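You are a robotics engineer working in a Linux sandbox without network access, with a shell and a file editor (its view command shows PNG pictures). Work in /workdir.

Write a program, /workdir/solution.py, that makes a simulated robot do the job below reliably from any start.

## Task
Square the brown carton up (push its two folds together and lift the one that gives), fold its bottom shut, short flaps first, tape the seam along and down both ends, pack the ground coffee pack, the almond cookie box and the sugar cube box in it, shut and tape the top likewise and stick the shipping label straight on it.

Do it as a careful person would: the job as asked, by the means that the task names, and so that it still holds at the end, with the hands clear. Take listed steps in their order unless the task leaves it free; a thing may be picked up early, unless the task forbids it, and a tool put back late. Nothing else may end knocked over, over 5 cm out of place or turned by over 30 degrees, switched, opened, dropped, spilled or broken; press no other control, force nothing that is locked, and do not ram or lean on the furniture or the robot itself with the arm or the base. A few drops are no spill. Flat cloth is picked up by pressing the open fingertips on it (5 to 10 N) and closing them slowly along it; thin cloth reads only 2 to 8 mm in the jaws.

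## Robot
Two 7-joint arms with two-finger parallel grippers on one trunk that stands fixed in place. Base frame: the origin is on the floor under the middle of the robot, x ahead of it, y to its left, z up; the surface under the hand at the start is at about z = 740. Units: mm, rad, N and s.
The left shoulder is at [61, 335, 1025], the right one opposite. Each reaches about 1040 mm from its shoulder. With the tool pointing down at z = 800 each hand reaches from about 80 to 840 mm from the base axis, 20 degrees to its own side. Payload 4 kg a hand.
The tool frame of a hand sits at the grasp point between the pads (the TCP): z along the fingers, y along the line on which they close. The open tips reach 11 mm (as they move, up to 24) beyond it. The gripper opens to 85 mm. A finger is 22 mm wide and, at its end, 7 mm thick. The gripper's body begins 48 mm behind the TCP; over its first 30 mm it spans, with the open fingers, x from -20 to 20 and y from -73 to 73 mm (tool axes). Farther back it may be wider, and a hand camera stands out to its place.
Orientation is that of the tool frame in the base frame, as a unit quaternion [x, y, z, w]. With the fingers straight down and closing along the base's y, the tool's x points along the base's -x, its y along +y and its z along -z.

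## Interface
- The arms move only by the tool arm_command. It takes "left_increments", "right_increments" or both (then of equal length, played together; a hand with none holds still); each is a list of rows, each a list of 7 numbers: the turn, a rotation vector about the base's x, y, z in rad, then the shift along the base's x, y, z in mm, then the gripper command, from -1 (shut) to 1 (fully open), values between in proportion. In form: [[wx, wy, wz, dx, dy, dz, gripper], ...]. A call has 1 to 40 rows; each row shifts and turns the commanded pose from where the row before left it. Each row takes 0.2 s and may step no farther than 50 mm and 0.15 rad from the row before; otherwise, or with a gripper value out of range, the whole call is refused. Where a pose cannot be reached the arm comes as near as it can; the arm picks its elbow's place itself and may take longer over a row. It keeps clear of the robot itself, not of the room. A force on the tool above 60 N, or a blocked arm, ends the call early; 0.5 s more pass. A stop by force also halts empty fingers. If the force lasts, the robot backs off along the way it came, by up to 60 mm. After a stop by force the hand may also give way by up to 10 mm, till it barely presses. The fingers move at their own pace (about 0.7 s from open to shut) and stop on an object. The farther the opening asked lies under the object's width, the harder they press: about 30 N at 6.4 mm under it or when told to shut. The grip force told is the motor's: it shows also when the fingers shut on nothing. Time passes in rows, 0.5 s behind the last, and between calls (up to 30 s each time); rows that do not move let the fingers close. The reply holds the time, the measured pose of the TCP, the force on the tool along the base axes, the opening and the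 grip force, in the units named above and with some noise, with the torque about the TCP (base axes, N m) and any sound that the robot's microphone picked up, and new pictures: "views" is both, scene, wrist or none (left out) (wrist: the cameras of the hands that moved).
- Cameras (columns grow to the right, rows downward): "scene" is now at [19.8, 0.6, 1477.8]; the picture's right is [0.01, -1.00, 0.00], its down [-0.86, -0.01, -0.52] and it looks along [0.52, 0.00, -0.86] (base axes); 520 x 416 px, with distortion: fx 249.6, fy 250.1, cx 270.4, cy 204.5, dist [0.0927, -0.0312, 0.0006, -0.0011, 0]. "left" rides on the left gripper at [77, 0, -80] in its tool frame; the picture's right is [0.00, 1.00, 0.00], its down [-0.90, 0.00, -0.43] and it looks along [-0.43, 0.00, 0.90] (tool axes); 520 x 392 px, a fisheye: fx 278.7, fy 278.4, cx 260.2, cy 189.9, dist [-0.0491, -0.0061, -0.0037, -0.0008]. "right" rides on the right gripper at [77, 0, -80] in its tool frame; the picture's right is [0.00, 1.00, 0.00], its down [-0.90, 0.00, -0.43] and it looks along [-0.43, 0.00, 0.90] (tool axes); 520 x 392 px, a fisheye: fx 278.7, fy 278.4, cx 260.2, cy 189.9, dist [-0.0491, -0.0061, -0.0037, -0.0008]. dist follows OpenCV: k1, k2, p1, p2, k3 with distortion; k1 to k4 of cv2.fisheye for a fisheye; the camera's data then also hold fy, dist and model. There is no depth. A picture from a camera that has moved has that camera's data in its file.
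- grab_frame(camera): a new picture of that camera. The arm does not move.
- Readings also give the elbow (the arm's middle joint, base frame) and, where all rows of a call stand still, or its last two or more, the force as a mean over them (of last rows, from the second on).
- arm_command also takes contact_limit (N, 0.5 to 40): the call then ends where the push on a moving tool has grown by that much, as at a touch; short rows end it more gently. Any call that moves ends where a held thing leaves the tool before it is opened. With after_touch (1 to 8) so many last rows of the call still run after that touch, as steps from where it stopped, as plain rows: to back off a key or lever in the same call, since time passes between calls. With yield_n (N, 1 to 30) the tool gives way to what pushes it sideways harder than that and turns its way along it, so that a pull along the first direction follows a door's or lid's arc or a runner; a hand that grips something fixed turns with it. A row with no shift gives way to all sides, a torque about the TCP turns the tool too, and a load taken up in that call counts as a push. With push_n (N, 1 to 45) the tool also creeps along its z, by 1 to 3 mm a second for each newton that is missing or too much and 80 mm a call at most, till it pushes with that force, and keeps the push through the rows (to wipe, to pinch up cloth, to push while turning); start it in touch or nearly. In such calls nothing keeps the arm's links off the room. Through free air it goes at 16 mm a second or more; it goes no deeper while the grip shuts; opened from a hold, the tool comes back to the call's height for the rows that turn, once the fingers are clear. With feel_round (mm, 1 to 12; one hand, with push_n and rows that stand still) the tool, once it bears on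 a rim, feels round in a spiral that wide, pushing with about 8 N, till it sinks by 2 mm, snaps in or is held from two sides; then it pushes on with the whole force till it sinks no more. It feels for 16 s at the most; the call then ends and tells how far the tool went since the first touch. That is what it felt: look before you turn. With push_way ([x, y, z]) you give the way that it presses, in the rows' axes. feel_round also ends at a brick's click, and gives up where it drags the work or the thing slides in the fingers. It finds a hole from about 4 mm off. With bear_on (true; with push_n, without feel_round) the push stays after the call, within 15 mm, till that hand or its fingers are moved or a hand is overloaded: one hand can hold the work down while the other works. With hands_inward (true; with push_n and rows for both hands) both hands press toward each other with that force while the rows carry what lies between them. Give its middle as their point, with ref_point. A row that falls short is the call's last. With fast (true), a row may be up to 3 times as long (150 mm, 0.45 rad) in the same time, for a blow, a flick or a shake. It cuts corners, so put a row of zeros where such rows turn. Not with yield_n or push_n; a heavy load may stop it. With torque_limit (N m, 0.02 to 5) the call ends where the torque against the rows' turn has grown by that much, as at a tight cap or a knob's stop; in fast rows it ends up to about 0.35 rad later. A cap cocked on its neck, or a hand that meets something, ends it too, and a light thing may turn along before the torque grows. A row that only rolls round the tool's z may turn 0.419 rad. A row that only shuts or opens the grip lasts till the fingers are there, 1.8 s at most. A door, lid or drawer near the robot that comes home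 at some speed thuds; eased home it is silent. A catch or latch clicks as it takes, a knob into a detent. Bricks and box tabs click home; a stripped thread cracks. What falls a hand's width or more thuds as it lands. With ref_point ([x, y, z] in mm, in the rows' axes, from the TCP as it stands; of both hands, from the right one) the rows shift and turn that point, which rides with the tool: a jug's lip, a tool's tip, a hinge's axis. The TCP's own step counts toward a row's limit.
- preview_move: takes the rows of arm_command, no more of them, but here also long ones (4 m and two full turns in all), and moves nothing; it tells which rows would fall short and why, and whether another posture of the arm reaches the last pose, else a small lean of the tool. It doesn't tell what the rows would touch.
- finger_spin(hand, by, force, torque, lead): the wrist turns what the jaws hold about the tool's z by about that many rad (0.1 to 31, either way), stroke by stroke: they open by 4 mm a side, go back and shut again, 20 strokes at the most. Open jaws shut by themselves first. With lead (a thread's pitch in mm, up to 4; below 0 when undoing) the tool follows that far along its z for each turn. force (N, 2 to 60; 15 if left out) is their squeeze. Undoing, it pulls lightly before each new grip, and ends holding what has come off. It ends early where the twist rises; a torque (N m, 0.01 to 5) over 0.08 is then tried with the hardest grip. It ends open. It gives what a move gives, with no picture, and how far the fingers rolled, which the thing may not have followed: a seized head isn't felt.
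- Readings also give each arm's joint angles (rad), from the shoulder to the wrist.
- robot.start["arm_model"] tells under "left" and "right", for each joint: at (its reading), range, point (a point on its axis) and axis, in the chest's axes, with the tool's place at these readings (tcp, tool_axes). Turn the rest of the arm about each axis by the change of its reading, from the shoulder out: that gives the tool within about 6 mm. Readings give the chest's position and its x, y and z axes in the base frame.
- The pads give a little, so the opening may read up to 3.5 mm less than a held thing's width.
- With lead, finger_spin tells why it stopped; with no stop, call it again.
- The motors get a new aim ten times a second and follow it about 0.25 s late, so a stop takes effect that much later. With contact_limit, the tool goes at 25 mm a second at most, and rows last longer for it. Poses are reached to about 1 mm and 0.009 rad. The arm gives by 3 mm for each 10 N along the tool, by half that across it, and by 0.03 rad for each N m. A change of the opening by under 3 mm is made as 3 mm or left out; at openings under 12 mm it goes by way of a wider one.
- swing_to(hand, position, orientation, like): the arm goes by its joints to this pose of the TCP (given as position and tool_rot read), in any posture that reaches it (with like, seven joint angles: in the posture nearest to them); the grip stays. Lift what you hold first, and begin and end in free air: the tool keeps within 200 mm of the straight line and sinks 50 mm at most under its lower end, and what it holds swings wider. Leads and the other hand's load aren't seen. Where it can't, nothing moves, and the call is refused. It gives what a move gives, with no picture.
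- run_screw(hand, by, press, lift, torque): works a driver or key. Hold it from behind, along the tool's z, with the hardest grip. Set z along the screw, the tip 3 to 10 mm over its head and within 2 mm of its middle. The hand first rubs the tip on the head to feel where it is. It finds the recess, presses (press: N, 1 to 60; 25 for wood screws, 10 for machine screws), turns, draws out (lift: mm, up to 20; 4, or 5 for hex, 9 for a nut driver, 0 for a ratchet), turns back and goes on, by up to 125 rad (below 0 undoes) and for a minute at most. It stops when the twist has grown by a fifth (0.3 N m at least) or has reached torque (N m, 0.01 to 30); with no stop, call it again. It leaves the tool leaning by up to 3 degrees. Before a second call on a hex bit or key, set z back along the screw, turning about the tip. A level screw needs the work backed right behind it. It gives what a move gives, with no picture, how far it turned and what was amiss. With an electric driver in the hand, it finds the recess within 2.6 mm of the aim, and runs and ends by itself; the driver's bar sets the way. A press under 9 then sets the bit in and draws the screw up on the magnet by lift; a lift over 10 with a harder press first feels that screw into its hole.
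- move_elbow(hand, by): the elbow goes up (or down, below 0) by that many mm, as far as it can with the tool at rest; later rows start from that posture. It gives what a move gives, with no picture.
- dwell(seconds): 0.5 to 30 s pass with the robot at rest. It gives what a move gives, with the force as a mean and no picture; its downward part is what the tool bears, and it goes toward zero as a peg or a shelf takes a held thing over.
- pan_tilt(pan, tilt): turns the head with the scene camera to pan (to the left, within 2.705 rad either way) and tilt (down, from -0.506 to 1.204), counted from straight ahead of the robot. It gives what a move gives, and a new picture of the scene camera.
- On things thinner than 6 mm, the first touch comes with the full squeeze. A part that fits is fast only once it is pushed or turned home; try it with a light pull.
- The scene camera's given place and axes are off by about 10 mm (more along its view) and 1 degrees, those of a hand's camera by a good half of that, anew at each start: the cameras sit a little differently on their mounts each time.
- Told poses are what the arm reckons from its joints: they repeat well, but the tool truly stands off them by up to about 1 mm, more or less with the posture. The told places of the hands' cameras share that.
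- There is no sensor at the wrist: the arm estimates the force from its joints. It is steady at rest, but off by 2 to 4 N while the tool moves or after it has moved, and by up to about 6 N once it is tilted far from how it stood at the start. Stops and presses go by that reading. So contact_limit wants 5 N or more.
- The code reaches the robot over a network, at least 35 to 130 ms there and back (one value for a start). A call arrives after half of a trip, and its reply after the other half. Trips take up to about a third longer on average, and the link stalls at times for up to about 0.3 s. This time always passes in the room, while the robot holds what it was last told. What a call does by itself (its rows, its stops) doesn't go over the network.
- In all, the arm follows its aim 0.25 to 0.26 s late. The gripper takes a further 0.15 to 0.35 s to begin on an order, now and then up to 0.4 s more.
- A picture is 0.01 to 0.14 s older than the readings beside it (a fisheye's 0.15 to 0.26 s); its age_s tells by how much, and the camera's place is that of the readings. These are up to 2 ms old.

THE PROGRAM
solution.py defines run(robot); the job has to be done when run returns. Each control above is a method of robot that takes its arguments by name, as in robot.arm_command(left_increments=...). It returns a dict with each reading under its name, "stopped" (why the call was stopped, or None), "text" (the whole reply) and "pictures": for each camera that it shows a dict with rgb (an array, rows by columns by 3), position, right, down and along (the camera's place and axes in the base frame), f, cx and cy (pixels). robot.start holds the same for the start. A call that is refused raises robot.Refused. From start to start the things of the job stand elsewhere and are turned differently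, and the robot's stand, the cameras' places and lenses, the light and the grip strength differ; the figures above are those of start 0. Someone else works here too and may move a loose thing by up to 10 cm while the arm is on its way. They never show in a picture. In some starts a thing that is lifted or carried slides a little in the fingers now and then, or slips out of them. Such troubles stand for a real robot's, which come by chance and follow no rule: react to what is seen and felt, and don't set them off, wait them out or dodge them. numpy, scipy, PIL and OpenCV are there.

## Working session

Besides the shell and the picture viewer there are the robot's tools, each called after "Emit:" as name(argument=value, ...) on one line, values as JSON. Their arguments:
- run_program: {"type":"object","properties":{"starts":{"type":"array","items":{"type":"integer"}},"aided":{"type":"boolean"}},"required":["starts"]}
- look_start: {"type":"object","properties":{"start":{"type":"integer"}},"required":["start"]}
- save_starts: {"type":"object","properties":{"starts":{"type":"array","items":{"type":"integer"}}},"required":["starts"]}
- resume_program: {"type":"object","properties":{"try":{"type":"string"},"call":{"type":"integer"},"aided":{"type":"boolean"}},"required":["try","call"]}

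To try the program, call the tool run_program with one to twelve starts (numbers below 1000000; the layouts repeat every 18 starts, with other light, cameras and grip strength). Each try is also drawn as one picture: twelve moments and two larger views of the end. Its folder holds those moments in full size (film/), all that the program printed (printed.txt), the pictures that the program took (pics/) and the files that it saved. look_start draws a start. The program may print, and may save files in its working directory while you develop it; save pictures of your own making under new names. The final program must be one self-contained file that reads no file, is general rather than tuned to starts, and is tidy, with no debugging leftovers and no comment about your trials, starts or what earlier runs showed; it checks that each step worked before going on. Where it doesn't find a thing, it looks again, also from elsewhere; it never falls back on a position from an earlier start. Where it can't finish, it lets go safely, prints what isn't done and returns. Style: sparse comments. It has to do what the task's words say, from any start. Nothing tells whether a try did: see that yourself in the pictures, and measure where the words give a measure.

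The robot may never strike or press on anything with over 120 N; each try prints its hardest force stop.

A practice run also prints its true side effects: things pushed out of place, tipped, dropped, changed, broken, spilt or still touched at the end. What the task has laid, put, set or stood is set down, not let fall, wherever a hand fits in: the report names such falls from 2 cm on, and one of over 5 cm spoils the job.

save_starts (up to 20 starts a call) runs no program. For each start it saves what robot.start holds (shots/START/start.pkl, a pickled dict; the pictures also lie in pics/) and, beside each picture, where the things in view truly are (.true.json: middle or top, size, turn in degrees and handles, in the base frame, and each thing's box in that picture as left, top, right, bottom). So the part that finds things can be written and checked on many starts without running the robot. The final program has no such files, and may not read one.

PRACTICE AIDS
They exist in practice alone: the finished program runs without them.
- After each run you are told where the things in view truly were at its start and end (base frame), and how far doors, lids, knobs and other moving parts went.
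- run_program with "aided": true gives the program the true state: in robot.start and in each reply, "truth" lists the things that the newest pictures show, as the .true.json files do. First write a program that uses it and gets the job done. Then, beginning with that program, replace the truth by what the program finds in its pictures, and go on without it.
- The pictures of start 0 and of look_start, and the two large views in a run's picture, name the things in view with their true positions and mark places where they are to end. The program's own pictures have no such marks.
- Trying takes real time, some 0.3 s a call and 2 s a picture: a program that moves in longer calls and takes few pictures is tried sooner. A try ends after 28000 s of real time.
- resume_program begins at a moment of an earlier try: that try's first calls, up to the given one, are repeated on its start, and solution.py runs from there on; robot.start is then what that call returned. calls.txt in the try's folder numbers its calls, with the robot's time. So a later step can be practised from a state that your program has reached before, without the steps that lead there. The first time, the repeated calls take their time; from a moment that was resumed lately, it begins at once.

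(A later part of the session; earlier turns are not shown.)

```bash
cd /workdir && cat src/44_eyes.py src/60_plan.py && cat mk.py lg tl mockall.sh
```

```text
class Eyes:
    """Finds things in the cameras' pictures. Where a thing isn't seen, the answer is None."""

    def __init__(self, bot):
        self.bot = bot
        self.error, self.cast = {"scene": np.zeros(6)}, {}
        self.samples = {h: [View(bot.last["pictures"][h])] for h in HANDS}
        self.overview, self.rough = None, {}

    def grab(self, cam):
        reply = self.bot.robot.grab_frame(camera=cam)
        dbg_truth(reply, dbg_tag(), cam, self.bot)
        return View(reply["pictures"][cam])

    def calibrate(self, h, view):
        """Learns from the first few pictures of the open hand how its camera sits and how it shows colours."""
        if len(self.samples[h]) < 5 and self.bot.width[h] > 84:
            self.samples[h].append(view)
            self.error[h] = mount_error(self.samples[h])
            self.cast[h] = np.median([v.cast() for v in self.samples[h]], 0)
            dbg("   mount", h, self.error[h], self.cast[h])

    def view(self, cam):
        view = self.grab(cam)
        if cam in HANDS:
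            self.calibrate(cam, view)
        return view.mounted(self.error[cam]).classify(self.cast.setdefault(cam, view.cast()), self.bot.width.get(cam))

    def sightings(self, view, name):
        """Where on the table the head's camera seems to see a thing."""
        centre, reach = (vec(900, -200, 0), 350) if name == "leaflet" else (vec(720, -150, 0), 520)
        return [place for agreement, place in locate([view], LOOKS[name], candidates(view, LOOKS[name], centre, reach, YAWS[name])) if agreement > 0.3]

    def survey(self):
        for h in HANDS:
            self.view(h)
        self.overview = self.view("scene")
        self.rough = {name: place for name in LOOKS for place in self.sightings(self.overview, name)[:1]}
        return dict(self.rough)

    def align(self, places):
        """Corrects the head's camera by the places that the hands' cameras found, and gives the leaflet's place as it then shows."""
        pairs = [(middle(n, self.rough[n]), middle(n, p)) for n, p in places.items() if n in self.rough and n != "leaflet"]
        rough, exact = np.moveaxis(vec(*pairs) + Z * 25, 1, 0)
        pixels = self.overview.project(rough)

        def misfit(error):
            return np.append((self.overview.mounted(error).project(exact) - pixels) / 0.7, error / (8, 8, 15, 1, 1, 1))
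        self.error["scene"] = least_squares(misfit, np.zeros(6), loss="cauchy", f_scale=2).x
        dbg("   scene", self.error["scene"], "%.1f" % np.abs(misfit(self.error["scene"])[:-6]).max())
        return next(iter(self.sightings(self.overview.mounted(self.error["scene"]), "leaflet")), None)

    def search(self, name):
        """Yields the sightings of a thing as the head looks this way and that."""
        for pan, tilt in ((0, 1.03), (-0.5, 0.9), (0.5, 0.9), (0, 0.7)):
            self.bot.read(self.bot.robot.pan_tilt(pan=pan, tilt=tilt), HANDS)
            yield from self.sightings(self.view("scene"), name)[:2]

    def find(self, name, guess, cams):
        """The place of a thing that lies within a good hand's width of the guess."""
        views, parts = [self.view(cam) for cam in cams], LOOKS[name]
        agreement, place = locate(views, parts, [guess, *(c for view in views for c in candidates(view, parts, guess.c, 130, YAWS[name]))])[0]
        dbg_found(self.bot, name, place, agreement)
        if name in GOODS:
            place = place.moved(0, 0, 180 * round((guess.yaw - place.yaw) / 180))
        return place if agreement > (0.2 if name in GOODS else 0.45) else None

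    def carton(self, cam, guess, looks, *free):
        """The carton's place; looks makes its parts from the free numbers, each given as (usual value, spread)."""
        view, (values, spreads) = self.view(cam), np.reshape(free, (-1, 2)).T

        def fit(g):
            return match([view], lambda x: placed(looks(*x[4:]), Place(*x[:3]), x[3]), (*g.c[:2], g.yaw, 0, *values), (8, 8, 4, 2, *spreads), 50)[:2]
        x, agreement = fit(guess)
        if agreement < 0.65:
            others = map(fit, candidates(view, looks(*values), guess.c, 120, guess.yaw + np.arange(-30, 31, 10)))
            x, agreement = max([(x, agreement + 0.05), *others], key=lambda f: f[1])
        dbg_carton(self.bot, guess, x, agreement)
        return Place(*x[:3]) if agreement > 0.45 else None

    def slip(self, h, name):
        """How far one of the goods has slid lengthwise in the hand (tool axes), and how much lower it hangs."""
        view, size = self.view(h), GOODS[name]
        p, R, _ = grasp_pose(Place(0, 0, 0), size)
        centre = Z * size[2] / 2

        def shape(x):
            moved = [(kind, weight, (points - centre) @ rot(Y, x[3]).T + x[:3] + centre + Z * TABLE) for kind, weight, points in LOOKS[name][1:]]
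            return [(kind, weight, view.tcp + (points - p) @ R @ view.tool.T) for kind, weight, points in moved]
        x, agreement, _ = match([view], shape, (0, 0, 0, 0), (8, 1, 3, 5))
        dbg_held(self.bot, h, name, x, agreement)
        return (x[0] * R[0], max(0, size[0] / 2 * abs(sind(x[3])) - x[2])) if agreement > 0.3 else None

    def packed(self, h, name, box):
        """Tells whether the colour of one of the goods shows inside the carton."""
        view = self.view(h)
        area = (view.sample(box.put(filled(-95, 95, -65, 65, 55, 4)), view.maps[COLOUR[name]]) > 0).mean() * 190 * 130
        dbg("   packed %s %.0f" % (name, area))
        return area > 1200

    def taped(self, box, top):
        """Tells whether tape, which has more colour than the card, lies all along the seam under the right hand's camera."""
        view = self.view("right")
        u, w, _ = view.hues()
        on, *beside = (view.sample(box.put(np.linspace((-90, b, top), (90, b, top), 19)), u + w) for b in (0, -45, 45))
        dbg("   taped", np.percentile(on - np.mean(beside, 0), (0, 20, 50)))
        return np.percentile(on - np.mean(beside, 0), 20) > 0.12

    def label(self, guess, z):
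        """The place of the label, which is about z over the table, under the right hand's camera."""
        agreement, place = locate([self.view("right")], label_looks(z), [guess])[0]
        dbg_found(self.bot, "label", place, agreement)
        return place if agreement > 0.3 else None

    def gun(self):
        gun, sharpness = gun_in_hand(self.view("right"))
        dbg_gun(self.bot, gun, sharpness)
        return gun if sharpness > 0.55 else None


def first_easy(arms, ranked, paths, enough=0.2, tries=14):
    """The first of the ranked (cost, place) whose paths the arms manage well, else the best of them."""
    top, choice = -9.0, None
    for cost, place in ranked[:tries]:
        ease = 9.0
        for h, path in paths(place):
            ease = min(ease, arms[h].best(path)[0])
            if ease <= top:
                break
        dbg("   try %.0f %.0f %.0f cost %.0f ease %.2f" % (*place.c[:2], place.yaw, cost, ease))
        if ease > top:
            top, choice = ease, place
        if ease > enough:
            break
    if choice is None:
        raise Trouble("there is no room to work in")
    return choice


def spaced(ranked):
    """The ranked places without those that lie close to a better one."""
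    out = []
    for cost, place in sorted(ranked, key=lambda r: r[0]):
        if all(norm(place.c - p.c) + 4 * abs(place.yaw - p.yaw) > 28 for _, p in out):
            out.append((cost, place))
        if len(out) == 60:
            break
    return out


def squaring_place(arms, places):
    """Where the flat carton has to lie so that both hands fit at its folds."""
    flat = places["flat carton"]
    room, depth = Room({k: v for k, v in places.items() if k != "flat carton"}), ground(places)
    zero = Place(0, 0, 0)
    poses = [lifter_pose(zero, 0, 207), blocker_pose(zero, 17, 7), *opening_paths(zero)["right"][6:20:3]]
    hands = zero.local(np.vstack([hand_points(p) for p in poses]))
    hands = hands[hands[:, 2] < 90]
    rim, walls = np.vstack([outline(-100, 241, -121, 121, 5), filled(-60, 200, -80, 80, 5, 45)]), block(-60, 200, -45, 45, 0, 0)
    centre = flat.at(70, 0)
    options = [flat] + [Place(centre[0] + dx, centre[1] + dy, yaw).moved(-70, 0)
                        for dx in range(-240, 181, 20) for dy in range(-90, 91, 10) for yaw in range(-120, -59, 6)]
    ranked = []
    for group in (options[i:i + 200] for i in range(0, len(options), 200)):
        fingers, edges = (room.gap(np.array([o.put(points) for o in group])) for points in (hands, rim))
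        inside = depth(np.array([o.put(walls) for o in group])).min(-1)
        for o, f, e, d in zip(group, fingers, edges, inside):
            x, y, _ = o.at(70, 0)
            cost = 4 * max(0, 14 - f) + 20 * max(0, 4 - f) + 3 * max(0, -d) + 0.05 * abs(wrap(o.yaw + 88))**1.7 + 0.3 * max(0, 380 - x)
            cost += 0.8 * max(0, norm((o.at(140 - SHOVE, 0) - (61, 335, TABLE))) - 700)
            if o is not flat:
                cost += 15 + 5 * max(0, 10 - e) + 0.08 * norm(o.at(70, 0) - centre) + 0.1 * abs(wrap(o.yaw - flat.yaw))
            ranked.append((cost, o))
    least = min(4, room.gap(flat.put(rim))) - 6
    ranked = spaced((cost + 6 * max(0, least - room.gap(np.vstack([slide_place(flat, o, k).put(rim) for k in np.linspace(0, 1, 9)]))), o)
                    for cost, o in sorted(ranked, key=lambda r: r[0])[:250])

    def paths(o):
        tube = o.moved(170 - SHOVE, 0, 90)
        yield "left", opening_paths(o)["left"][::8]
        yield "right", opening_paths(o)["right"][::8] + [bending_pose(o, 100, 30), bending_pose(o, 129)]
        for h in HANDS:
            yield h, [clamp_pose(h, tube, z, 90, gap, *STAND_HOLD) for z, gap in ((200, 45), (104, 45), (104, -6), (210, -6))]
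    return first_easy(arms, ranked, paths)


def slide_place(flat, goal, k):
    return flat.moved(70, 0).toward(goal.moved(70, 0), k).moved(-70, 0)


def working_place(arms, places, depth, rim, droops):
    """Where the carton has to stand: clear of the things, its seam in the direction that suits the arm with the gun."""
    room, zero = Room(places), Place(0, 0, 0)
    poses = [clamp_pose(h, zero, z, roll, gap, *hold) for h in HANDS for gap in (0, 30)
             for z, roll, hold in ((121, 180, STAND_HOLD), (121, 180, FLIP_HOLD), (55, 0, FLIP_HOLD))]
    hands = zero.local(np.vstack([hand_points(p) for p in poses]))
    hands = hands[hands[:, 2] < 110]
    gun = np.vstack([drum(112, 0, 32, rim - 60, rim - 30, 8), drum(150, 0, 32, rim - 60, rim - 30, 8), drum(200, 0, 30, rim + 20, rim + 90, 8)])
    body = filled(-104, 104, -74, 74, 5)
    ranked = []
    for x, y in itertools.product(range(400, 611, 10), range(-330, -89, 10)):
        yaw = math.degrees(math.atan2(y + 345, x - 60)) - (x - 480) * 0.065 + np.interp(np.mean(droops), (0, 17, 35), (-5, 0, 4))
        o = Place(x, y, yaw)
        near = min(room.gap(o.put(hands)), room.gap(o.put(gun)))
        cost = 2 * max(0, 45 - room.gap(o.put(body))) + 3 * max(0, 15 - near) + 20 * max(0, 3 - min(near, room.gap(o.put(body)) - 8))
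        cost += 0.3 * max(0, 110 - room.gap(o.put(body))) * (rim == RIM_UP)
        cost += 4 * max(0, 85 - depth(o.c)) + 0.15 * math.hypot(x - 470, y + 210) + 0.5 * max(0, math.hypot(x - 61, y - 335) - 715)
        ranked.append((cost, o))

    def paths(o):
        for droop in droops:
            yield "right", Gun(GUN_GRIP - X * droop * 0.4, droop).course(o, rim + 4, FAR_LEAN)
        yield "left", [*long_flaps(o, rim)["left"].approach(SPLAY if rim == RIM_UP else 30), span_pose(o, rim)]
    return first_easy(arms, spaced(ranked), paths, 0.15)


def labelling_place(arms, places, box):
    """Where the carton has to stand so that the left hand can hold the label level over it."""
    room = Room(places)
    ranked = [(0, box)]
    for dx, dy, yaw in itertools.product((0, 25, 50, 75), (0, -25, -50, -75), (5, 15, 25)):
        o = Place(box.c[0] + dx, box.c[1] + dy, yaw)
        hands = np.vstack([hand_points(clamp_pose(h, o, 55, 0, gap, *FLIP_HOLD)) for h in HANDS for gap in (0, 30)])
        if room.gap(hands) > 8 and room.gap(o.put(filled(-104, 104, -74, 74, 5))) > 20:
            ranked.append((math.hypot(o.c[0] - 480, o.c[1] + 210) + abs(yaw - 15), o))
    return first_easy(arms, spaced(ranked), lambda o: [("left", label_path(places["label"], o))], 0.12)


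def grasping(arms, room, place, size, then=()):
    """The hand, and the thing's place turned to suit it, for taking one of the goods and lifting it; None if it lies badly."""
    if room.gap(place.put(np.vstack([footprint(size, z) for z in (72, 110, 150, 175)]))) < 8:
        return None
    options = []
    for h, turned in itertools.product(HANDS, (place, place.moved(0, 0, 180))):
        path = [grasp_pose(turned, size, z) for z in (200, 130, 65, 0)]
        away = [norm(wrist(h, pose)) for pose in (path[0], *then)]
        if away[0] < 728 and room.gap(np.vstack([hand_points(p) for p in path])) > 6:
            options.append((5 * max(max(away), 690) + abs(roll_of(h, path[0][1]) + 50 * SIDE[h]) + 100 * (h == "right"), h, turned, path))
    return next(((h, turned) for _, h, turned, path in sorted(options, key=lambda o: o[0]) if arms[h].best(path)[0] > 0.08), None)


def dragging(arms, room, depth, place, size):
    """The hand, its axes and the shift with which one of the goods can be dragged to where it can be taken, or None."""
    body = footprint(size)
    least = min(8, room.gap(place.put(body)) - 1)
    for length, heading in itertools.product((30, 55, 80, 110, 150), (180, 150, 210, 120, 240, 90, 270, 60, 300, 30, 330, 0)):
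        d = vec(cosd(heading), sind(heading), 0) * length
        goal = Place(*(place.c + d)[:2], place.yaw)
        if depth(goal.c) < min(depth(place.c), 10) or min(room.gap(place.put(body) + d * k) for k in (0.25, 0.5, 0.75, 1)) < least:
            continue
        if not grasping(arms, room, goal, size) or not grasping(arms, room, Place(*(goal.c - unit(d) * 12)[:2], place.yaw), size):
            continue
        options = []
        for h, roll, lean in itertools.product(HANDS, (0, -45, 45, -90, 90), (0 * X, X, -X, Y, -Y)):
            R = within_reach(h, place.at(0, 0, 130), tool(-Z + lean * 0.45, rolled(h, roll)[:, 0]))
            path = [drag_pose(R, p, size, z) for p, z in ((place, 150), (place, 70), (place, 0), (goal, 0), (goal, 70), (goal, 150))]
            gap = min(room.gap(np.vstack([hand_points(p) for p in path])), 20)
            if gap > 5:
                options.append((norm(place.c - SHOULDER[h]) / 10 + 15 * norm(lean) + abs(roll) / 10 - 2 * gap, h, R, path))
        for _, h, R, path in sorted(options, key=lambda o: o[0])[:6]:
            if arms[h].best(path)[0] > 0.08:
                return h, R, d
    return None


def spare_place(arms, h, room, depth, size):
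    """A free place on the table where that hand can set one of the goods down, well away from the carton."""
    ranked = []
    for x, y, yaw in itertools.product(range(340, 661, 20), range(-40, 301, 20), (0, 35 * -SIDE[h], 70 * -SIDE[h])):
        o = Place(x, y, yaw)
        if depth(o.c) > -110 and depth(o.c - Y * 150) > 0:
            ranked.append((3 * max(0, 45 - room.gap(o.put(footprint(size)))) + max(0, -depth(o.c)) + 0.4 * max(0, 100 - y) + 0.1 * abs(x - 480), o))
    for _, o in spaced(ranked):
        path = [grasp_pose(o, size, z) for z in (200, 130, 65, 0)]
        if room.gap(np.vstack([hand_points(p) for p in path])) > 10 and arms[h].best(path)[0] > 0.08 and grasping(arms, room, o, size):
            return o
    raise Trouble("there is no room to set the goods aside")
"""mk.py [truth|final] [until=K] [resume=RUN:STAGE] [nopeek] -> solution.py"""
import sys,re,glob,py_compile,pickle,base64
a=sys.argv[1:]; opt=dict(x.split('=') for x in a if '=' in x)
files=sorted(glob.glob('/workdir/src/[0-9]*.py'))
if 'truth' in a: files=[f for f in files if '44_eyes' not in f]
if 'final' in a: files=[f for f in files if '05_dbg' not in f and '45_truth' not in f]
parts=[open(f).read() for f in files]
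if 'truth' not in a: parts=[p.split('\n\nclass Eyes:\n    """Stand-in')[0] for p in parts]
s=''.join(parts)
if 'final' in a: s=''.join(l for l in s.splitlines(True) if not re.search(r'\bdbg\w*\(',l))
r=None
if 'resume' in opt:
    run,k=opt['resume'].split(':'); r=open(f'/workdir/runs/{run}/stage{k}.txt').read(); print('resume at call',pickle.loads(base64.b64decode(r))['calls'])
s=s.replace('RESUME, UNTIL, PEEK = None, 99, True','RESUME, UNTIL, PEEK = %r, %s, %s'%(r,opt.get('until',99),'nopeek' not in a))
s=s.replace('INSPECT = False','INSPECT = %s'%('inspect' in a)).replace('KNOWN, START = None','KNOWN, START = '+open('/workdir/tmp/known.json').read())
out=opt.get('out','/workdir/solution.py'); open(out,'w').write(s); py_compile.compile(out,doraise=True); print(s.count('\n'),'lines')
#!/bin/bash
# lg RUN_start FROM TO : compact log
grep -v "^        q" runs/$1/log.txt | sed -e 's/stopped in //' -e 's/the force on the tool changed by as muc[a-z]*/touch/' -e 's/ \(bb\|bt\|fb\|ft\|lb\|lt\|rb\|rt\)=-\?[01]\b//g' | sed -n "${2:-1},${3:-400}p" | cut -c1-${4:-150}
#!/bin/bash
# tl RUN_start STAGE [from-pattern]: tape log
grep -v "^        q" runs/$1/log.txt | sed -n "/^== $2/,/^== $(($2+1))/p" | sed -n "/${3:-==}/,\$p" | grep -E "roller|NO |gun droop|heard|STOP|FAIL" | sed -e 's/|l [^|]*|r//' -e 's/^#[0-9]* tape:[0-9]* //' | cut -c1-100
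#!/bin/bash
cd /workdir; python3 mk.py truth out=tmp/sol_mock.py >/dev/null || exit
(python3 mock.py ${1:-35} 0 2 4 6 8 10 12 14 16 > tmp/k1 2>&1 & python3 mock.py ${2:-0} 1 3 5 7 9 11 13 15 17 > tmp/k2 2>&1; wait); cat tmp/k1 tmp/k2 | sed -e 's/left/L/g;s/right/R/g' -e 's/ calls=[0-9]* cpu=[0-9]*//' | grep -v '^ *$' | cut -c1-200
```

```bash
cd /workdir && python3 mk.py inspect && cat src/30_shapes.py | head -70
```

```text
2012 lines


def block(a0, a1, b0, b1, z0, z1):
    return vec(*itertools.product((a0, a1), (b0, b1), (z0, z1)))


def drum(a, b, r, z0, z1, n=16):
    return vec(*[(a + r * cosd(t), b + r * sind(t), z) for t in np.arange(n) * 360 / n for z in (z0, z1)])


GOODS = {"ground coffee pack": (115, 58, 40), "almond cookie box": (110, 52, 38), "sugar cube box": (85, 55, 30)}
BULK = {
    "flat carton": [block(-100, 241, -121, 121, 0, 10)],
    "tape gun": [drum(33, 10, 56, 0, 58, 8), block(60, 154, -63, -15, 0, 58), block(-153, -20, -29, -5, 0, 50)],
    "label": [block(-25, 86, -60, 60, 0, 77), block(-51, 0, -30, 30, 70, 77)],
    "leaflet": [np.vstack([block(0, 193, -210, 210, 0, 25), block(180, 193, -210, 210, 0, 265)])],
    "open carton": [np.vstack([block(-104, 104, -74, 74, 0, 178), block(-104, 104, -128, 128, 150, 165)])],
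    **{name: [block(-a / 2, a / 2, -b / 2, b / 2, 0, c)] for name, (a, b, c) in GOODS.items()},
}


def middle(name, place):
    return place.at(70 * (name == "flat carton"), 0)


def outline(a0, a1, b0, b1, z, spacing=25):
    a, b = (np.linspace(lo, hi, int((hi - lo) / spacing) + 2) for lo, hi in ((a0, a1), (b0, b1)))
    return vec(*[(i, j, z) for i in a for j in (b0, b1)], *[(i, j, z) for j in b[1:-1] for i in (a0, a1)])


def filled(a0, a1, b0, b1, z, spacing=25):
    a, b = (np.linspace(lo, hi, int((hi - lo) / spacing) + 2) for lo, hi in ((a0, a1), (b0, b1)))
    return vec(*itertools.product(a, b, [z]))


def footprint(size, z=12):
    return filled(-size[0] / 2, size[0] / 2, -size[1] / 2, size[1] / 2, z)


def hand_points(pose):
    """Points on the hand's hull: fingers, knuckles, camera and wrist."""
    p, R, opening = pose
    w = opening / 2
    cuts = ((0, -11, 11, w + 7), (30, -11, 11, w + 12), (35, -20, 20, w + 17), (60, -20, 20, min(73, w + 40)), (95, -20, 20, min(73, w + 61)),
            (105, -58, 97, 22), (145, -58, 97, 22), (145, -45, 45, 45), (215, -45, 45, 45), (285, -45, 45, 45))
    points = np.vstack([outline(x0, x1, -y, y, tip(opening) - back, 45) for back, x0, x1, y in cuts])
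    return p + points @ R.T


class Room:
    """The things on the table, as obstacles."""

    def __init__(self, places):
        self.planes = [ConvexHull(place.put(part)).equations for name, place in places.items() for part in BULK[name]]

    def gap(self, points):
        """The least distance of each set of points (the last but one axis) from the things."""
        return np.min([(points @ e[:, :3].T + e[:, 3]).max(-1).min(-1) for e in self.planes], 0)


def ground(places):
    """A function for how deep points lie within the part of the table that the things show to be there."""
    feet = [place.put(block(-60, 200, -50, 50, 0, 0) if name == "flat carton" else np.vstack(BULK[name])) for name, place in places.items()]
    e = ConvexHull(np.vstack(feet)[:, :2]).equations
    return lambda points: -(points[..., :2] @ e[:, :2].T + e[:, 2]).max(-1)
```

Emit:
run_program(starts=[55,59,6,9], aided=true)

```text
start 55: the program ran to its end; ended at 257 s after 125 calls; force stops 0; side effects: none; picture: runs/041_start55/film.png
truly, at the start (base frame, mm): brown carton middle [518.0, -214.0, 742.0], turned -31.0 degrees; ground coffee pack middle [307.0, -26.0, 760.0], turned -1.0 degrees; brown carton inside top [495.0, -252.0, 813.0], turned -31.0 degrees; almond cookie box middle [290.0, 109.0, 759.0], turned -11.0 degrees; sugar cube box middle [431.0, 22.0, 755.0], turned -124.0 degrees; shipping label middle [582.0, 26.0, 815.0], turned -85.0 degrees; red tape gun middle [425.0, -581.0, 769.0], turned 6.0 degrees; brown carton back bottom flap middle [593.0, -361.0, 751.0], turned to 0.0 degrees (shut 90.0, open 0.0); brown carton front bottom flap middle [473.0, -288.0, 742.0], turned to 0.0 degrees (shut 90.0, open 0.0); brown carton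 left bottom flap middle [450.0, -269.0, 748.0], turned to 0.0 degrees (shut 90.0, open 0.0); brown carton back wall middle [638.0, -287.0, 751.0], turned to 178.0 degrees (shut 90.0, open 0.0); label feeder middle [612.0, 29.0, 777.0], turned -85.0 degrees; brown carton left wall middle [492.0, -199.0, 748.0], turned to 2.0 degrees (shut 90.0, open 0.0); brown carton back top flap middle [683.0, -214.0, 751.0], turned to 0.0 degrees (shut 90.0, open 0.0); brown carton left top flap middle [535.0, -128.0, 748.0], turned to 0.0 degrees (shut 90.0, open 0.0); brown carton front top flap middle [563.0, -141.0, 742.0], turned to 0.0 degrees (shut 90.0, open 0.0)
truly, at the end (base frame, mm): brown carton middle [451.0, -144.0, 861.0], turned -164.0 degrees; ground coffee pack middle [307.0, -26.0, 760.0], turned -1.0 degrees; brown carton inside top [471.0, -213.0, 906.0], turned -164.0 degrees; almond cookie box middle [290.0, 109.0, 759.0], turned -11.0 degrees; sugar cube box middle [431.0, 22.0, 755.0], turned -124.0 degrees; shipping label middle [582.0, 26.0, 815.0], turned -85.0 degrees; brown carton back bottom flap middle [478.0, -257.0, 934.0], turned to 52.7 degrees (shut 90.0, open 0.0); brown carton back wall middle [485.0, -284.0, 861.0], turned to 92.6 degrees (shut 90.0, open 0.0); red tape gun middle [428.0, -582.0, 769.0], turned 7.0 degrees; brown carton right bottom flap middle [405.0, -234.0, 909.0], turned to 88.6 degrees (shut 90.0, open 0.0); brown carton right wall middle [371.0, -243.0, 861.0], turned to 87.4 degrees (shut 90.0, open 0.0); brown carton left bottom flap middle [532.0, -194.0, 909.0], turned to 88.6 degrees (shut 90.0, open 0.0); brown carton front bottom flap middle [459.0, -172.0, 934.0], turned to 52.6 degrees (shut 90.0, open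 0.0); brown carton back top flap middle [485.0, -282.0, 775.0], turned to 3.2 degrees (shut 90.0, open 0.0); red napkin middle [602.0, 271.0, 748.0], its own corners [[572.0, 398.0, 741.0], [641.0, 216.0, 754.0], [619.0, 318.0, 755.0], [730.0, 265.0, 749.0]], 36% lying open; brown carton right top flap middle [371.0, -242.0, 779.0], turned to 0.1 degrees (shut 90.0, open 0.0)
truly, parts that move: brown carton back bottom flap turns from 90 (shut) to 0 (open) degrees: 0 at the start, -51.2 to 90.1 on the way, 52.7 at the end; brown carton front bottom flap turns from 90 (shut) to 0 (open) degrees: 0 at the start, -27.8 to 90.1 on the way, 52.6 at the end; brown carton left bottom flap turns from 90 (shut) to 0 (open) degrees: 0 at the start, 0 to 112.1 on the way, 88.6 at the end; brown carton back wall turns from 90 (shut) to 0 (open) degrees: 178 at the start, 51.5 to 178 on the way, 92.6 at the end; brown carton left wall turns from 90 (shut) to 0 (open) degrees: 2 at the start, 2 to 128.6 on the way, 87.4 at the end; brown carton back top flap turns from 90 (shut) to 0 (open) degrees: 0 at the start, -0.4 to 15.1 on the way, 3.2 at the end; brown carton left top flap turns from 90 (shut) to 0 (open) degrees: 0 at the start, 0 to 0 on the way, 0 at the end; brown carton front top flap turns from 90 (shut) to 0 (open) degrees: 0 at the start, -0.7 to 8.7 on the way, 1.8 at the end
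Stopped: a pose is out of reach. Not done: taping the bottom, turning the carton over, opening the top, packing, folding the top, taping the top, labelling.

start 59: the program ran to its end; ended at 273 s after 128 calls; force stops 1, the hardest at 78 N; side effects: gp gun is still touched; picture: runs/041_start59/film.png
truly, at the start (base frame, mm): brown carton middle [567.0, -167.0, 742.0], turned -59.0 degrees; ground coffee pack middle [494.0, 28.0, 760.0], turned 9.0 degrees; brown carton inside top [529.0, -190.0, 813.0], turned -59.0 degrees; almond cookie box middle [498.0, 163.0, 759.0], turned 93.0 degrees; sugar cube box middle [614.0, 103.0, 755.0], turned -106.0 degrees; shipping label middle [706.0, 77.0, 815.0], turned -94.0 degrees; brown carton left bottom flap middle [481.0, -184.0, 748.0], turned to 0.0 degrees (shut 90.0, open 0.0); brown carton front bottom flap middle [494.0, -212.0, 742.0], turned to 0.0 degrees (shut 90.0, open 0.0); brown carton back bottom flap middle [567.0, -331.0, 751.0], turned to 0.0 degrees (shut 90.0, open 0.0); brown carton left wall middle [552.0, -141.0, 748.0], turned to 2.0 degrees (shut 90.0, open 0.0); brown carton back wall middle [640.0, -286.0, 751.0], turned to 178.0 degrees (shut 90.0, open 0.0); brown carton left top flap middle [622.0, -98.0, 748.0], turned to 0.0 degrees (shut 90.0, open 0.0); brown carton front top flap middle [641.0, -122.0, 742.0], turned to 0.0 degrees (shut 90.0, open 0.0); brown carton back top flap middle [714.0, -241.0, 751.0], turned to 0.0 degrees (shut 90.0, open 0.0); red tape gun middle [604.0, -508.0, 769.0], turned -4.0 degrees; label feeder middle [736.0, 75.0, 777.0], turned -94.0 degrees
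truly, at the end (base frame, mm): brown carton middle [658.0, -359.0, 861.0], turned -51.0 degrees; ground coffee pack middle [494.0, 28.0, 760.0], turned 9.0 degrees; almond cookie box middle [498.0, 163.0, 759.0], turned 93.0 degrees; sugar cube box middle [614.0, 103.0, 755.0], turned -106.0 degrees; shipping label middle [706.0, 77.0, 815.0], turned -94.0 degrees; red tape gun middle [614.0, -503.0, 948.0], turned -5.0 degrees; brown carton front bottom flap middle [680.0, -341.0, 933.0], turned to 52.9 degrees (shut 90.0, open 0.0); brown carton front top flap middle [654.0, -362.0, 775.0], turned to -9.4 degrees (shut 90.0, open 0.0); brown carton right bottom flap middle [758.0, -367.0, 909.0], turned to 88.4 degrees (shut 90.0, open 0.0); brown carton right wall middle [780.0, -396.0, 861.0], turned to 87.4 degrees (shut 90.0, open 0.0); brown carton left bottom flap middle [674.0, -266.0, 909.0], turned to 88.6 degrees (shut 90.0, open 0.0); brown carton back bottom flap middle [755.0, -289.0, 938.0], turned to 42.3 degrees (shut 90.0, open 0.0); brown carton left wall middle [653.0, -237.0, 861.0], turned to 87.4 degrees (shut 90.0, open 0.0); brown carton back wall middle [774.0, -274.0, 861.0], turned to 92.6 degrees (shut 90.0, open 0.0); brown carton left top flap middle [654.0, -237.0, 779.0], turned to 1.3 degrees (shut 90.0, open 0.0); brown carton back top flap middle [774.0, -274.0, 775.0], turned to 1.4 degrees (shut 90.0, open 0.0)
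truly, parts that move: brown carton left bottom flap turns from 90 (shut) to 0 (open) degrees: 0 at the start, 0 to 116.5 on the way, 88.6 at the end; brown carton front bottom flap turns from 90 (shut) to 0 (open) degrees: 0 at the start, -46.8 to 90.4 on the way, 52.9 at the end; brown carton back bottom flap turns from 90 (shut) to 0 (open) degrees: 0 at the start, -31.8 to 83.3 on the way, 42.3 at the end; brown carton left wall turns from 90 (shut) to 0 (open) degrees: 2 at the start, 2 to 129 on the way, 87.4 at the end; brown carton back wall turns from 90 (shut) to 0 (open) degrees: 178 at the start, 51 to 178 on the way, 92.6 at the end; brown carton left top flap turns from 90 (shut) to 0 (open) degrees: 0 at the start, 0 to 1.3 on the way, 1.3 at the end; brown carton front top flap turns from 90 (shut) to 0 (open) degrees: 0 at the start, -9.4 to 18.5 on the way, -9.4 at the end; brown carton back top flap turns from 90 (shut) to 0 (open) degrees: 0 at the start, -0.6 to 8.3 on the way, 1.4 at the end
Stopped: no tape comes off the roll. Not done: taping the bottom, turning the carton over, opening the top, packing, folding the top, taping the top, labelling.

start 6: the program ran to its end; ended at 729 s after 353 calls; force stops 0; side effects: none; picture: runs/041_start6/film.png
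truly, at the start (base frame, mm): brown carton middle [496.0, -160.0, 742.0], turned -92.0 degrees; ground coffee pack middle [489.0, 13.0, 760.0], turned 170.0 degrees; brown carton inside top [451.0, -159.0, 813.0], turned -92.0 degrees; almond cookie box middle [454.0, 139.0, 759.0], turned -95.0 degrees; sugar cube box middle [775.0, -126.0, 755.0], turned 72.0 degrees; shipping label middle [662.0, 91.0, 815.0], turned -123.0 degrees; brown carton back wall middle [491.0, -300.0, 751.0], turned to 178.0 degrees (shut 90.0, open 0.0); brown carton back bottom flap middle [405.0, -297.0, 751.0], turned to 0.0 degrees (shut 90.0, open 0.0); brown carton back top flap middle [577.0, -303.0, 751.0], turned to 0.0 degrees (shut 90.0, open 0.0); red tape gun middle [586.0, -496.0, 769.0], turned 10.0 degrees; brown carton front bottom flap middle [410.0, -157.0, 742.0], turned to 0.0 degrees (shut 90.0, open 0.0); brown carton left wall middle [497.0, -130.0, 748.0], turned to 2.0 degrees (shut 90.0, open 0.0); brown carton front top flap middle [582.0, -163.0, 742.0], turned to 0.0 degrees (shut 90.0, open 0.0); brown carton left bottom flap middle [414.0, -127.0, 748.0], turned to 0.0 degrees (shut 90.0, open 0.0); brown carton left top flap middle [579.0, -133.0, 748.0], turned to 0.0 degrees (shut 90.0, open 0.0); label feeder middle [687.0, 74.0, 777.0], turned -123.0 degrees
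truly, at the end (base frame, mm): brown carton middle [504.0, -178.0, 792.0], turned 16.0 degrees; shipping label middle [517.0, -211.0, 845.0], turned -74.0 degrees; brown carton back top flap middle [540.0, -280.0, 843.0], turned to 90.0 degrees (shut 90.0, open 0.0); brown carton left top flap middle [463.0, -263.0, 839.0], turned to 89.9 degrees (shut 90.0, open 0.0); red tape gun middle [587.0, -496.0, 769.0], turned 10.0 degrees; brown carton back wall middle [550.0, -314.0, 792.0], turned to 92.4 degrees (shut 90.0, open 0.0); brown carton left wall middle [429.0, -274.0, 792.0], turned to 87.6 degrees (shut 90.0, open 0.0); brown carton front top flap middle [514.0, -212.0, 843.0], turned to 90.2 degrees (shut 90.0, open 0.0); brown carton right top flap middle [591.0, -229.0, 839.0], turned to 89.9 degrees (shut 90.0, open 0.0); brown carton right wall middle [625.0, -217.0, 792.0], turned to 87.6 degrees (shut 90.0, open 0.0); red napkin middle [752.0, 321.0, 748.0], its own corners [[722.0, 448.0, 741.0], [791.0, 266.0, 754.0], [769.0, 368.0, 755.0], [880.0, 315.0, 749.0]], 36% lying open
truly, parts that move: brown carton back wall turns from 90 (shut) to 0 (open) degrees: 178 at the start, 51.1 to 178 on the way, 92.4 at the end; brown carton back bottom flap turns from 90 (shut) to 0 (open) degrees: 0 at the start, -34.2 to 90.3 on the way, 90 at the end; brown carton back top flap turns from 90 (shut) to 0 (open) degrees: 0 at the start, -73.8 to 90.3 on the way, 90 at the end; brown carton front bottom flap turns from 90 (shut) to 0 (open) degrees: 0 at the start, -45.7 to 90.3 on the way, 90 at the end; brown carton left wall turns from 90 (shut) to 0 (open) degrees: 2 at the start, 2 to 128.9 on the way, 87.6 at the end; brown carton front top flap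 turns from 90 (shut) to 0 (open) degrees: 0 at the start, -78.2 to 90.3 on the way, 90.2 at the end; brown carton left bottom flap turns from 90 (shut) to 0 (open) degrees: 0 at the start, 0 to 116.4 on the way, 89.7 at the end; brown carton left top flap turns from 90 (shut) to 0 (open) degrees: 0 at the start, 0 to 108.3 on the way, 89.9 at the end

start 9: the program ran to its end; ended at 294 s after 140 calls; force stops 0; side effects: none; picture: runs/041_start9/film.png
truly, at the start (base frame, mm): ground coffee pack middle [507.0, 143.0, 760.0], turned -14.0 degrees; brown carton inside top [646.0, -44.0, 813.0], turned -95.0 degrees; almond cookie box middle [483.0, 286.0, 759.0], turned -43.0 degrees; sugar cube box middle [645.0, 192.0, 755.0], turned 104.0 degrees; shipping label middle [757.0, 175.0, 815.0], turned -72.0 degrees; brown carton back bottom flap middle [592.0, -179.0, 751.0], turned to 0.0 degrees (shut 90.0, open 0.0); brown carton front bottom flap middle [604.0, -40.0, 742.0], turned to 0.0 degrees (shut 90.0, open 0.0); brown carton left bottom flap middle [611.0, -10.0, 748.0], turned to 0.0 degrees (shut 90.0, open 0.0); label feeder middle [785.0, 185.0, 777.0], turned -72.0 degrees; brown carton back wall middle [678.0, -187.0, 751.0], turned to 178.0 degrees (shut 90.0, open 0.0); brown carton left wall middle [693.0, -18.0, 748.0], turned to 2.0 degrees (shut 90.0, open 0.0); red napkin middle [753.0, 421.0, 748.0], its own corners [[722.0, 548.0, 741.0], [791.0, 366.0, 754.0], [769.0, 468.0, 755.0], [880.0, 415.0, 749.0]], 36% lying open
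truly, at the end (base frame, mm): brown carton middle [533.0, -89.0, 861.0], turned -162.0 degrees; ground coffee pack middle [507.0, 143.0, 760.0], turned -14.0 degrees; brown carton inside top [554.0, -158.0, 906.0], turned -162.0 degrees; almond cookie box middle [483.0, 286.0, 759.0], turned -43.0 degrees; sugar cube box middle [645.0, 192.0, 755.0], turned 104.0 degrees; shipping label middle [757.0, 175.0, 815.0], turned -72.0 degrees; brown carton right bottom flap middle [489.0, -180.0, 908.0], turned to 90.0 degrees (shut 90.0, open 0.0); brown carton back bottom flap middle [560.0, -194.0, 912.0], turned to 90.2 degrees (shut 90.0, open 0.0); brown carton back wall middle [571.0, -228.0, 861.0], turned to 92.4 degrees (shut 90.0, open 0.0); red tape gun middle [624.0, -421.0, 769.0], turned 2.0 degrees; brown carton right wall middle [455.0, -190.0, 861.0], turned to 87.6 degrees (shut 90.0, open 0.0); brown carton back top flap middle [571.0, -227.0, 775.0], turned to 1.2 degrees (shut 90.0, open 0.0); brown carton front bottom flap middle [544.0, -123.0, 912.0], turned to 90.3 degrees (shut 90.0, open 0.0); brown carton right top flap middle [455.0, -189.0, 779.0], turned to 0.3 degrees (shut 90.0, open 0.0); brown carton left bottom flap middle [614.0, -137.0, 908.0], turned to 90.0 degrees (shut 90.0, open 0.0); red napkin middle [753.0, 421.0, 748.0], its own corners [[722.0, 548.0, 741.0], [791.0, 366.0, 754.0], [769.0, 468.0, 755.0], [880.0, 415.0, 749.0]], 36% lying open
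truly, parts that move: brown carton back bottom flap turns from 90 (shut) to 0 (open) degrees: 0 at the start, -39.9 to 90.3 on the way, 90.2 at the end; brown carton front bottom flap turns from 90 (shut) to 0 (open) degrees: 0 at the start, -39.6 to 90.3 on the way, 90.3 at the end; brown carton left bottom flap turns from 90 (shut) to 0 (open) degrees: 0 at the start, 0 to 112.8 on the way, 90 at the end; brown carton back wall turns from 90 (shut) to 0 (open) degrees: 178 at the start, 51.5 to 178 on the way, 92.4 at the end; brown carton left wall turns from 90 (shut) to 0 (open) degrees: 2 at the start, 2 to 128.5 on the way, 87.6 at the end; brown carton left top flap turns from 90 (shut) to 0 (open) degrees: 0 at the start, 0 to 0 on the way, 0 at the end; brown carton front top flap turns from 90 (shut) to 0 (open) degrees: 0 at the start, -2.1 to 7.5 on the way, 0.3 at the end; brown carton right bottom flap turns from 90 (shut) to 0 (open) degrees: -0 at the start, -0 to 109.6 on the way, 90 at the end
Stopped: the tape gun doesn't meet the carton. Not done: taping the bottom, turning the carton over, opening the top, packing, folding the top, taping the top, labelling.
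```

```bash
cd /workdir && for s in 55 59 9; do echo "##### $s"; grep -n "give [-0-9]" runs/041_start$s/log.txt | head -2; grep -v "^        q" runs/041_start$s/log.txt | sed -n '/^== 4/,/FAILED/p' | sed -e 's/|l [^|]*|r//' | cut -c1-140 | tail -32; done
```

```text
##### 55
70:   give 10.1
111:   give 11.5
== 4 taping the bottom  call 95 t=217 box 472 -225 17.2
   posture right -1.00 -> -1.00 None
#96 fetch_gun:1714 t=220  386,-605,880 F0,1,1 w55
   found tape gun 426 -581 6.8 q 0.81 ERR 1.3 0.0 0.8
#98 fetch_gun:1717 t=222  386,-602,820 F0,1,1 w55
#99 fetch_gun:1718 t=224  385,-603,770 F0,1,0 w55
#100 fetch_gun:1718 t=227  385,-602,770 F0,1,0 w22
#101 fetch_gun:1719 t=230  385,-602,1040 F1,1,-3 w22
   gun droop -0.4 q 0.86 [-41.4 -18.    1.5] TRUE 0.0 [-41.1 -17.4   1.3]
   posture right 0.03 -> 0.28 [-0.69  1.26 -1.2   0.73 -0.48  1.89 -1.13]
#103 tape_far_end:1768 t=232  386,-602,1090 F1,1,-5 w22
   REFUSED it found no way there; nothing moved
   REFUSED it found no way there; nothing moved
#106 tape_far_end:1768 t=234  443,-516,1111 F1,-0,-5 w22
   SHORT right hand : row 5 (row 5: joint 6 at its end (1 is at the shoulder); short by 18.0 mm and 0.087 rad)
   SHORT in travel
   posture right -1.00 -> 0.28 [-0.69  1.26 -1.2   0.73 -0.48  1.89 -1.13]
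#107 tape_far_end:1768 t=235  443,-516,1111 F1,-1,-5 w22
   REFUSED it found no way there; nothing moved
   REFUSED it found no way there; nothing moved
#110 tape_far_end:1768 t=236  443,-514,1112 F1,-0,-4 w22
   SHORT right hand : row 2 (row 2: joint 6 at its end (1 is at the shoulder); short by 25.0 mm and 0.122 rad)
   SHORT in travel
FAILED a pose is out of reach | run:2005 <lambda>:1993 tape:1807 tape_far_end:1768 travel:573 travel:567 go:503 play:498
##### 59
70:   give 9.2
112:   give 13.9
== 4 taping the bottom  call 99 t=219 box 508 -202 11.7
   posture right -1.00 -> -1.00 None
#100 fetch_gun:1714 t=222  559,-521,878 F-2,-2,0 w55
   found tape gun 604 -508 -3.8 q 0.91 ERR -0.1 0.3 0.2
#102 fetch_gun:1717 t=223  560,-522,821 F-1,0,2 w55
#103 fetch_gun:1718 t=226  560,-522,771 F-0,-2,2 w55
#104 fetch_gun:1718 t=228  560,-522,771 F-0,-1,2 w22
#105 fetch_gun:1719 t=232  561,-522,1041 F-0,-0,-3 w22
   gun droop 1.7 q 0.85 [-43.1 -17.8   1.5] TRUE 0.8 [-43.  -17.2   2.2]
#107 tape_far_end:1768 t=237  613,-284,1167 F-2,0,-4 w22
#108 tape_far_end:1769 t=239  631,-178,1054 F-1,1,-3 w22
   roller 132.6 -0.1 126.7 lean -12.2  aim 132.0 126.0  F [-1.2  1.1 -2.6]
   gun droop 1.7 q 0.94 [-43.3 -17.8   2. ] TRUE 0.9 [-42.1 -17.5   1.6]
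#110 bear:1760 t=242  613,-183,1054 F8,3,-3 w22 heard=rip
   roller 122.1 -0.3 127.7 lean -14.5  aim 110.0 126.0  F [ 8.4  1.6 -3.3]
#111 tape_far_end:1774 t=244  611,-184,1103 F2,2,0 w23 heard=rip
   roller 108.1 -0.6 176.7 lean -13.7  aim 101.4 173.0  F [2.8 1.5 0.4]
#112 tape_far_end:1775 t=247  591,-188,1110 F6,4,-3 w24
   roller 90.5 -0.2 183.3 lean -14.5  aim 80.0 182.0  F [ 6.2  2.3 -2.8]
#113 tape_far_end:1778 t=248  588,-188,1110 F6,4,-3 w24
   roller 88.5 -0.1 183.2 lean -14.6  aim 78.0 182.0  F [ 7.1  2.2 -2.8]
#114 tape:1808 t=249  586,-188,1109 F6,3,1 w24
   roller 87.0 0.2 182.4 lean -14.8  aim 76.0 178.7  F [6.9 1.8 1.1]
#115 tape:1811 t=250  583,-189,1112 F-1,1,1 w22 STOP row 2 (left hand): the held thing left the tool; the commanded pose is now the measured
#116 tape:1811 t=253  584,-189,1111 F-2,0,10 w22
#117 tape:1812 t=255  584,-189,1111 F-2,-0,10 w22
   T side c=501,-109,860 yaw=-173.0 tilt=89 bb=43 bt=0 bw=92 fb=90 ft=13 lb=90 lw=88 rb=90 rt=0 rw=88
   gun droop 5.7 q 0.95 [-44.8 -17.6   0.8] TRUE 4.8 [-43.9 -17.4   1. ]
#120 tape:1815 t=264  290,-247,1037 F-1,2,1 w23 heard=snap
#121 tape:1815 t=266  275,-250,1032 F-1,3,1 w22
   roller -95.6 2.7 178.7 lean -62.8  aim -96.0 178.7  F [-0.5  3.5  0.9]
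FAILED no tape comes off the roll | run:2005 <lambda>:1993 tape:1816
##### 9
71:   give 9.4
113:   give 11.6
#107 bear:1760 t=233  636,-132,1065 F3,2,-4 w22
   roller 114.5 -1.5 127.0 lean -13.0  aim 110.0 126.0  F [ 3.6  1.4 -3.8]
#108 bear:1760 t=234  634,-132,1066 F4,2,-5 w22 heard=rip
   roller 114.1 -1.1 127.7 lean -13.5  aim 106.5 126.0  F [ 4.5  0.9 -4.6]
#109 tape_far_end:1774 t=237  633,-133,1113 F3,1,-2 w22 heard=rip
   roller 110.5 -1.1 174.8 lean -13.0  aim 106.0 173.0  F [ 3.  -0.  -1.8]
#110 tape_far_end:1775 t=240  607,-140,1123 F2,1,2 w22 heard=rip
   roller 81.5 -1.2 184.9 lean -12.4  aim 80.0 182.0  F [2.1 0.3 2. ]
#111 tape_far_end:1778 t=241  605,-140,1123 F2,1,3 w22
   roller 80.3 -1.0 184.5 lean -12.5  aim 78.0 182.0  F [2.6 0.7 2.8]
#112 tape:1808 t=241  603,-140,1123 F2,2,5 w22
   roller 78.9 -0.7 184.7 lean -12.7  aim 76.0 180.0  F [2.3 0.9 4.8]
#113 tape:1811 t=245  603,-140,1123 F2,2,5 w22
#114 tape:1812 t=246  603,-141,1123 F2,1,4 w22
   T side c=522,-95,861 yaw=-165.0 tilt=90 bb=90 bw=92 fb=90 ft=-2 lb=90 lt=0 lw=88 rb=90 rw=88
   gun droop 36.2 q 0.90 [-54.6 -17.3  -4.9] TRUE 36.6 [-54.2 -18.   -5.1]
#117 tape:1815 t=256  313,-217,1051 F-0,1,-1 w23 heard=rip, rip, rip, rip, rip
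#118 tape:1815 t=257  291,-223,1044 F0,2,-1 w22
   roller -97.6 0.6 182.5 lean -61.8  aim -96.0 180.0  F [ 0.6  1.5 -1.2]
#119 tape_near_end:1782 t=261  270,-228,1034 F1,1,-4 w22
   roller -119.0 -0.7 172.0 lean -61.6  aim -117.0 170.0  F [ 1.   1.2 -4.5]
#120 bear:1760 t=262  278,-226,1034 F-4,-0,-4 w22 heard=rip
   roller -111.7 1.1 170.9 lean -61.3  aim -108.0 170.0  F [-4.3  0.7 -3.8]
#121 bear:1760 t=264  282,-223,1033 F-7,-0,-2 w23
   roller -108.1 3.0 169.3 lean -60.9  aim -101.8 170.0  F [-7.1  1.4 -2.5]
#122 bear:1760 t=265  286,-222,1033 F-6,-1,-3 w24
   roller -104.6 2.6 168.6 lean -60.6  aim -98.1 170.0  F [-6.4  0.8 -3.2]
#123 bear:1760 t=266  288,-221,1033 F-7,-2,-3 w25 heard=rip
   roller -102.2 3.6 168.5 lean -60.5  aim -94.7 170.0  F [-7.1  0.1 -2.6]
#124 bear:1760 t=268  291,-220,1033 F-6,-1,-3 w25
   roller -99.9 3.8 168.0 lean -60.4  aim -92.3 170.0  F [-6.6  0.5 -3.4]
FAILED the tape gun doesn't meet the carton | run:2005 <lambda>:1993 tape:1817 tape_near_end:1787 bear:1764
```

```bash
cd /workdir && for k in 4 9; do grep -v "^        q" runs/041_start6/log.txt | sed -n "/^== $k/,/^== $((k+1))/p" | sed -e 's/|l [^|]*|r//' | grep -A1 -E "tape|bear|gun droop" | grep -v "^--" | cut -c1-110 | sed -e 's/^#[0-9]* //' | paste -sd' ' | sed -e 's/ \(tape\|bear\|return\|fetch\)/\n\1/g' | sed -e 's/t=[0-9]*  [-0-9,]* F[-0-9,]*//' | cut -c1-150| grep -E "roller|droop"; done
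```

```text
fetch_gun:1717  w55    gun droop 36.2 q 0.89 [-54.  -17.2  -5.8] TRUE 35.3 [-53.8 -17.1  -5.6]    posture right 0.04 -> 0.04 [-0.82  1.02 -1.5   0.92 
tape_far_end:1769  w22    roller 133.8 -0.9 125.7 lean -12.4  aim 132.0 126.0  F [-0.2  0.9 -3.1]    gun droop 36.1 q 0.91 [-54.2 -17.2  -5.4] TRUE 35
bear:1760  w22    roller 116.8 -1.6 126.3 lean -13.3  aim 110.0 126.0  F [ 4.3 -0.1 -3.1]
tape_far_end:1774  w22    roller 111.8 -1.2 173.7 lean -13.1  aim 106.7 173.0  F [ 1.7  0.4 -0.6]
tape_far_end:1775  w22 heard=rip, rip    roller 82.8 -0.5 185.5 lean -12.6  aim 80.0 182.0  F [1.7 2.  4.6]
tape_far_end:1778  w22    roller 80.2 -0.4 185.4 lean -12.7  aim 78.0 182.0  F [1.3 1.3 4.3]
tape:1808  w22    roller 79.3 -0.1 185.5 lean -12.7  aim 76.0 180.9  F [1.1 1.5 6.2]
tape:1812  w22    T side c=496,-149,861 yaw=-167.0 tilt=90 bb=90 bw=92 fb=90 ft=-2 lb=90 lt=0 lw=88 rb=90 rw=88    gun droop 35.4 q 0.89 [-54.1 -17.4 
tape:1815  w22    roller -94.3 -0.5 183.9 lean -62.6  aim -96.0 180.9  F [ 1.6  1.9 -0.1]
tape_near_end:1782  w22    roller -116.6 -0.9 171.3 lean -62.2  aim -117.0 170.0  F [-0.2  2.8 -3.4]
bear:1760  w22 heard=rip    roller -111.6 1.4 168.8 lean -61.2  aim -108.0 170.0  F [-5.7  2.  -2.8]
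bear:1760  w23    roller -108.5 1.4 168.0 lean -60.9  aim -103.6 170.0  F [-6.7  4.4 -1.6]
bear:1760  w24    roller -106.3 2.1 167.8 lean -60.8  aim -100.5 170.0  F [-7.5  2.2 -2.1]
bear:1760  w24    roller -104.4 1.9 167.8 lean -60.7  aim -98.3 170.0  F [-6.8  3.5 -2. ]
tape_near_end:1788  w24 heard=rip    roller -103.1 1.0 139.3 lean -60.7  aim -98.3 142.0  F [-7.2  1.6 -2.6]
bear:1760  w24    roller -103.1 1.0 139.3 lean -60.7  aim -98.3 142.0  F [-7.1  1.3 -2.4]
bear:1760  w24    roller -101.2 1.6 139.0 lean -60.5  aim -95.1 142.0  F [-8.5  3.1 -1.7]
tape_near_end:1788  w25    roller -100.1 1.1 111.6 lean -60.8  aim -95.1 114.0  F [-6.5  2.7 -4.4]
tape_near_end:1798  w25 heard=snap    roller -101.0 3.0 114.8 lean -45.3  aim -95.1 115.0  F [-9.3  0.3 -1.7]
tape:1818  w22    roller -134.1 0.5 122.5 lean -38.4  aim -135.0 121.0  F [-0.6  0.6 -2.1]
tape:1820  w22    roller -77.6 -170.3 198.0 lean -25.7  aim -80.0 196.0  F [ 1.6  2.2 -3.1]
fetch_gun:1717  w55    gun droop 37.2 q 0.87 [-53.8 -17.   -5.9] TRUE 36.7 [-53.8 -16.9  -5.7]
tape_far_end:1769  w22    roller 132.3 1.2 59.4 lean -12.2  aim 132.0 60.0  F [-0.3  0.7 -3.3]    gun droop 37.1 q 0.92 [-54.1 -17.   -5.5] TRUE 36.4 
bear:1760  w22    roller 117.2 -0.6 61.2 lean -13.7  aim 110.0 60.0  F [ 4.1  1.8 -3.5]
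tape_far_end:1774  w22 heard=rip    roller 108.5 -0.4 107.9 lean -12.8  aim 106.3 107.0  F [ 2.   2.1 -0.7]
tape_far_end:1775  w22 heard=rip    roller 82.2 -0.0 116.3 lean -12.8  aim 80.0 113.0  F [0.3 2.5 4.3]
tape_far_end:1778  w22    roller 80.8 -0.0 116.4 lean -12.8  aim 78.0 113.0  F [0.3 1.3 2.9]
tape:1808  w22    roller 78.8 0.0 116.2 lean -12.9  aim 76.0 111.9  F [0.6 0.2 6.4]
tape:1812  w22    T side c=503,-179,792 yaw=16.0 tilt=90 bt=90 bw=92 ft=90 lt=90 lw=88 rb=90 rt=90 rw=88    gun droop 37.2 q 0.91 [-53.9 -17.3  -5.7] 
tape:1815  w22 heard=rip    roller -94.3 -0.2 114.1 lean -62.4  aim -96.0 111.9  F [0.4 3.1 0.6]
tape_near_end:1782  w22    roller -118.6 -0.5 102.9 lean -61.3  aim -117.0 104.0  F [ 0.9  2.8 -2.6]
bear:1760  w22 heard=rip    roller -114.6 0.7 98.9 lean -59.9  aim -108.0 104.0  F [-5.4  1.4 -2.8]
bear:1760  w23    roller -112.0 -0.2 98.8 lean -59.7  aim -105.0 104.0  F [-9.3  2.  -2.1]
bear:1760  w23    roller -110.5 -0.1 98.0 lean -59.6  aim -102.5 104.0  F [-6.2  3.1 -2. ]
tape_near_end:1788  w23 heard=rip    roller -110.1 -0.2 70.3 lean -59.7  aim -102.5 76.0  F [-7.9  2.9 -2. ]
bear:1760  w23    roller -110.0 -0.2 70.3 lean -59.7  aim -102.5 76.0  F [-7.9  2.9 -1.9]
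bear:1760  w24    roller -108.4 0.1 70.2 lean -59.6  aim -100.4 76.0  F [-8.   1.  -1.4]
tape_near_end:1788  w24 heard=snap, rip    roller -108.2 -0.2 42.4 lean -59.6  aim -100.4 48.0  F [-8.2  1.3 -3.7]
tape_near_end:1798  w24 heard=snap    roller -108.1 -0.7 45.9 lean -43.9  aim -100.4 49.0  F [-6.7  0.5 -2.9]
tape:1818  w22    roller -136.3 -2.0 56.0 lean -37.4  aim -135.0 55.0  F [ 0.7  1.9 -2.4]
tape:1820  w22    roller -79.8 -171.8 131.5 lean -24.9  aim -80.0 130.0  F [ 1.1  0.3 -3.7]
```

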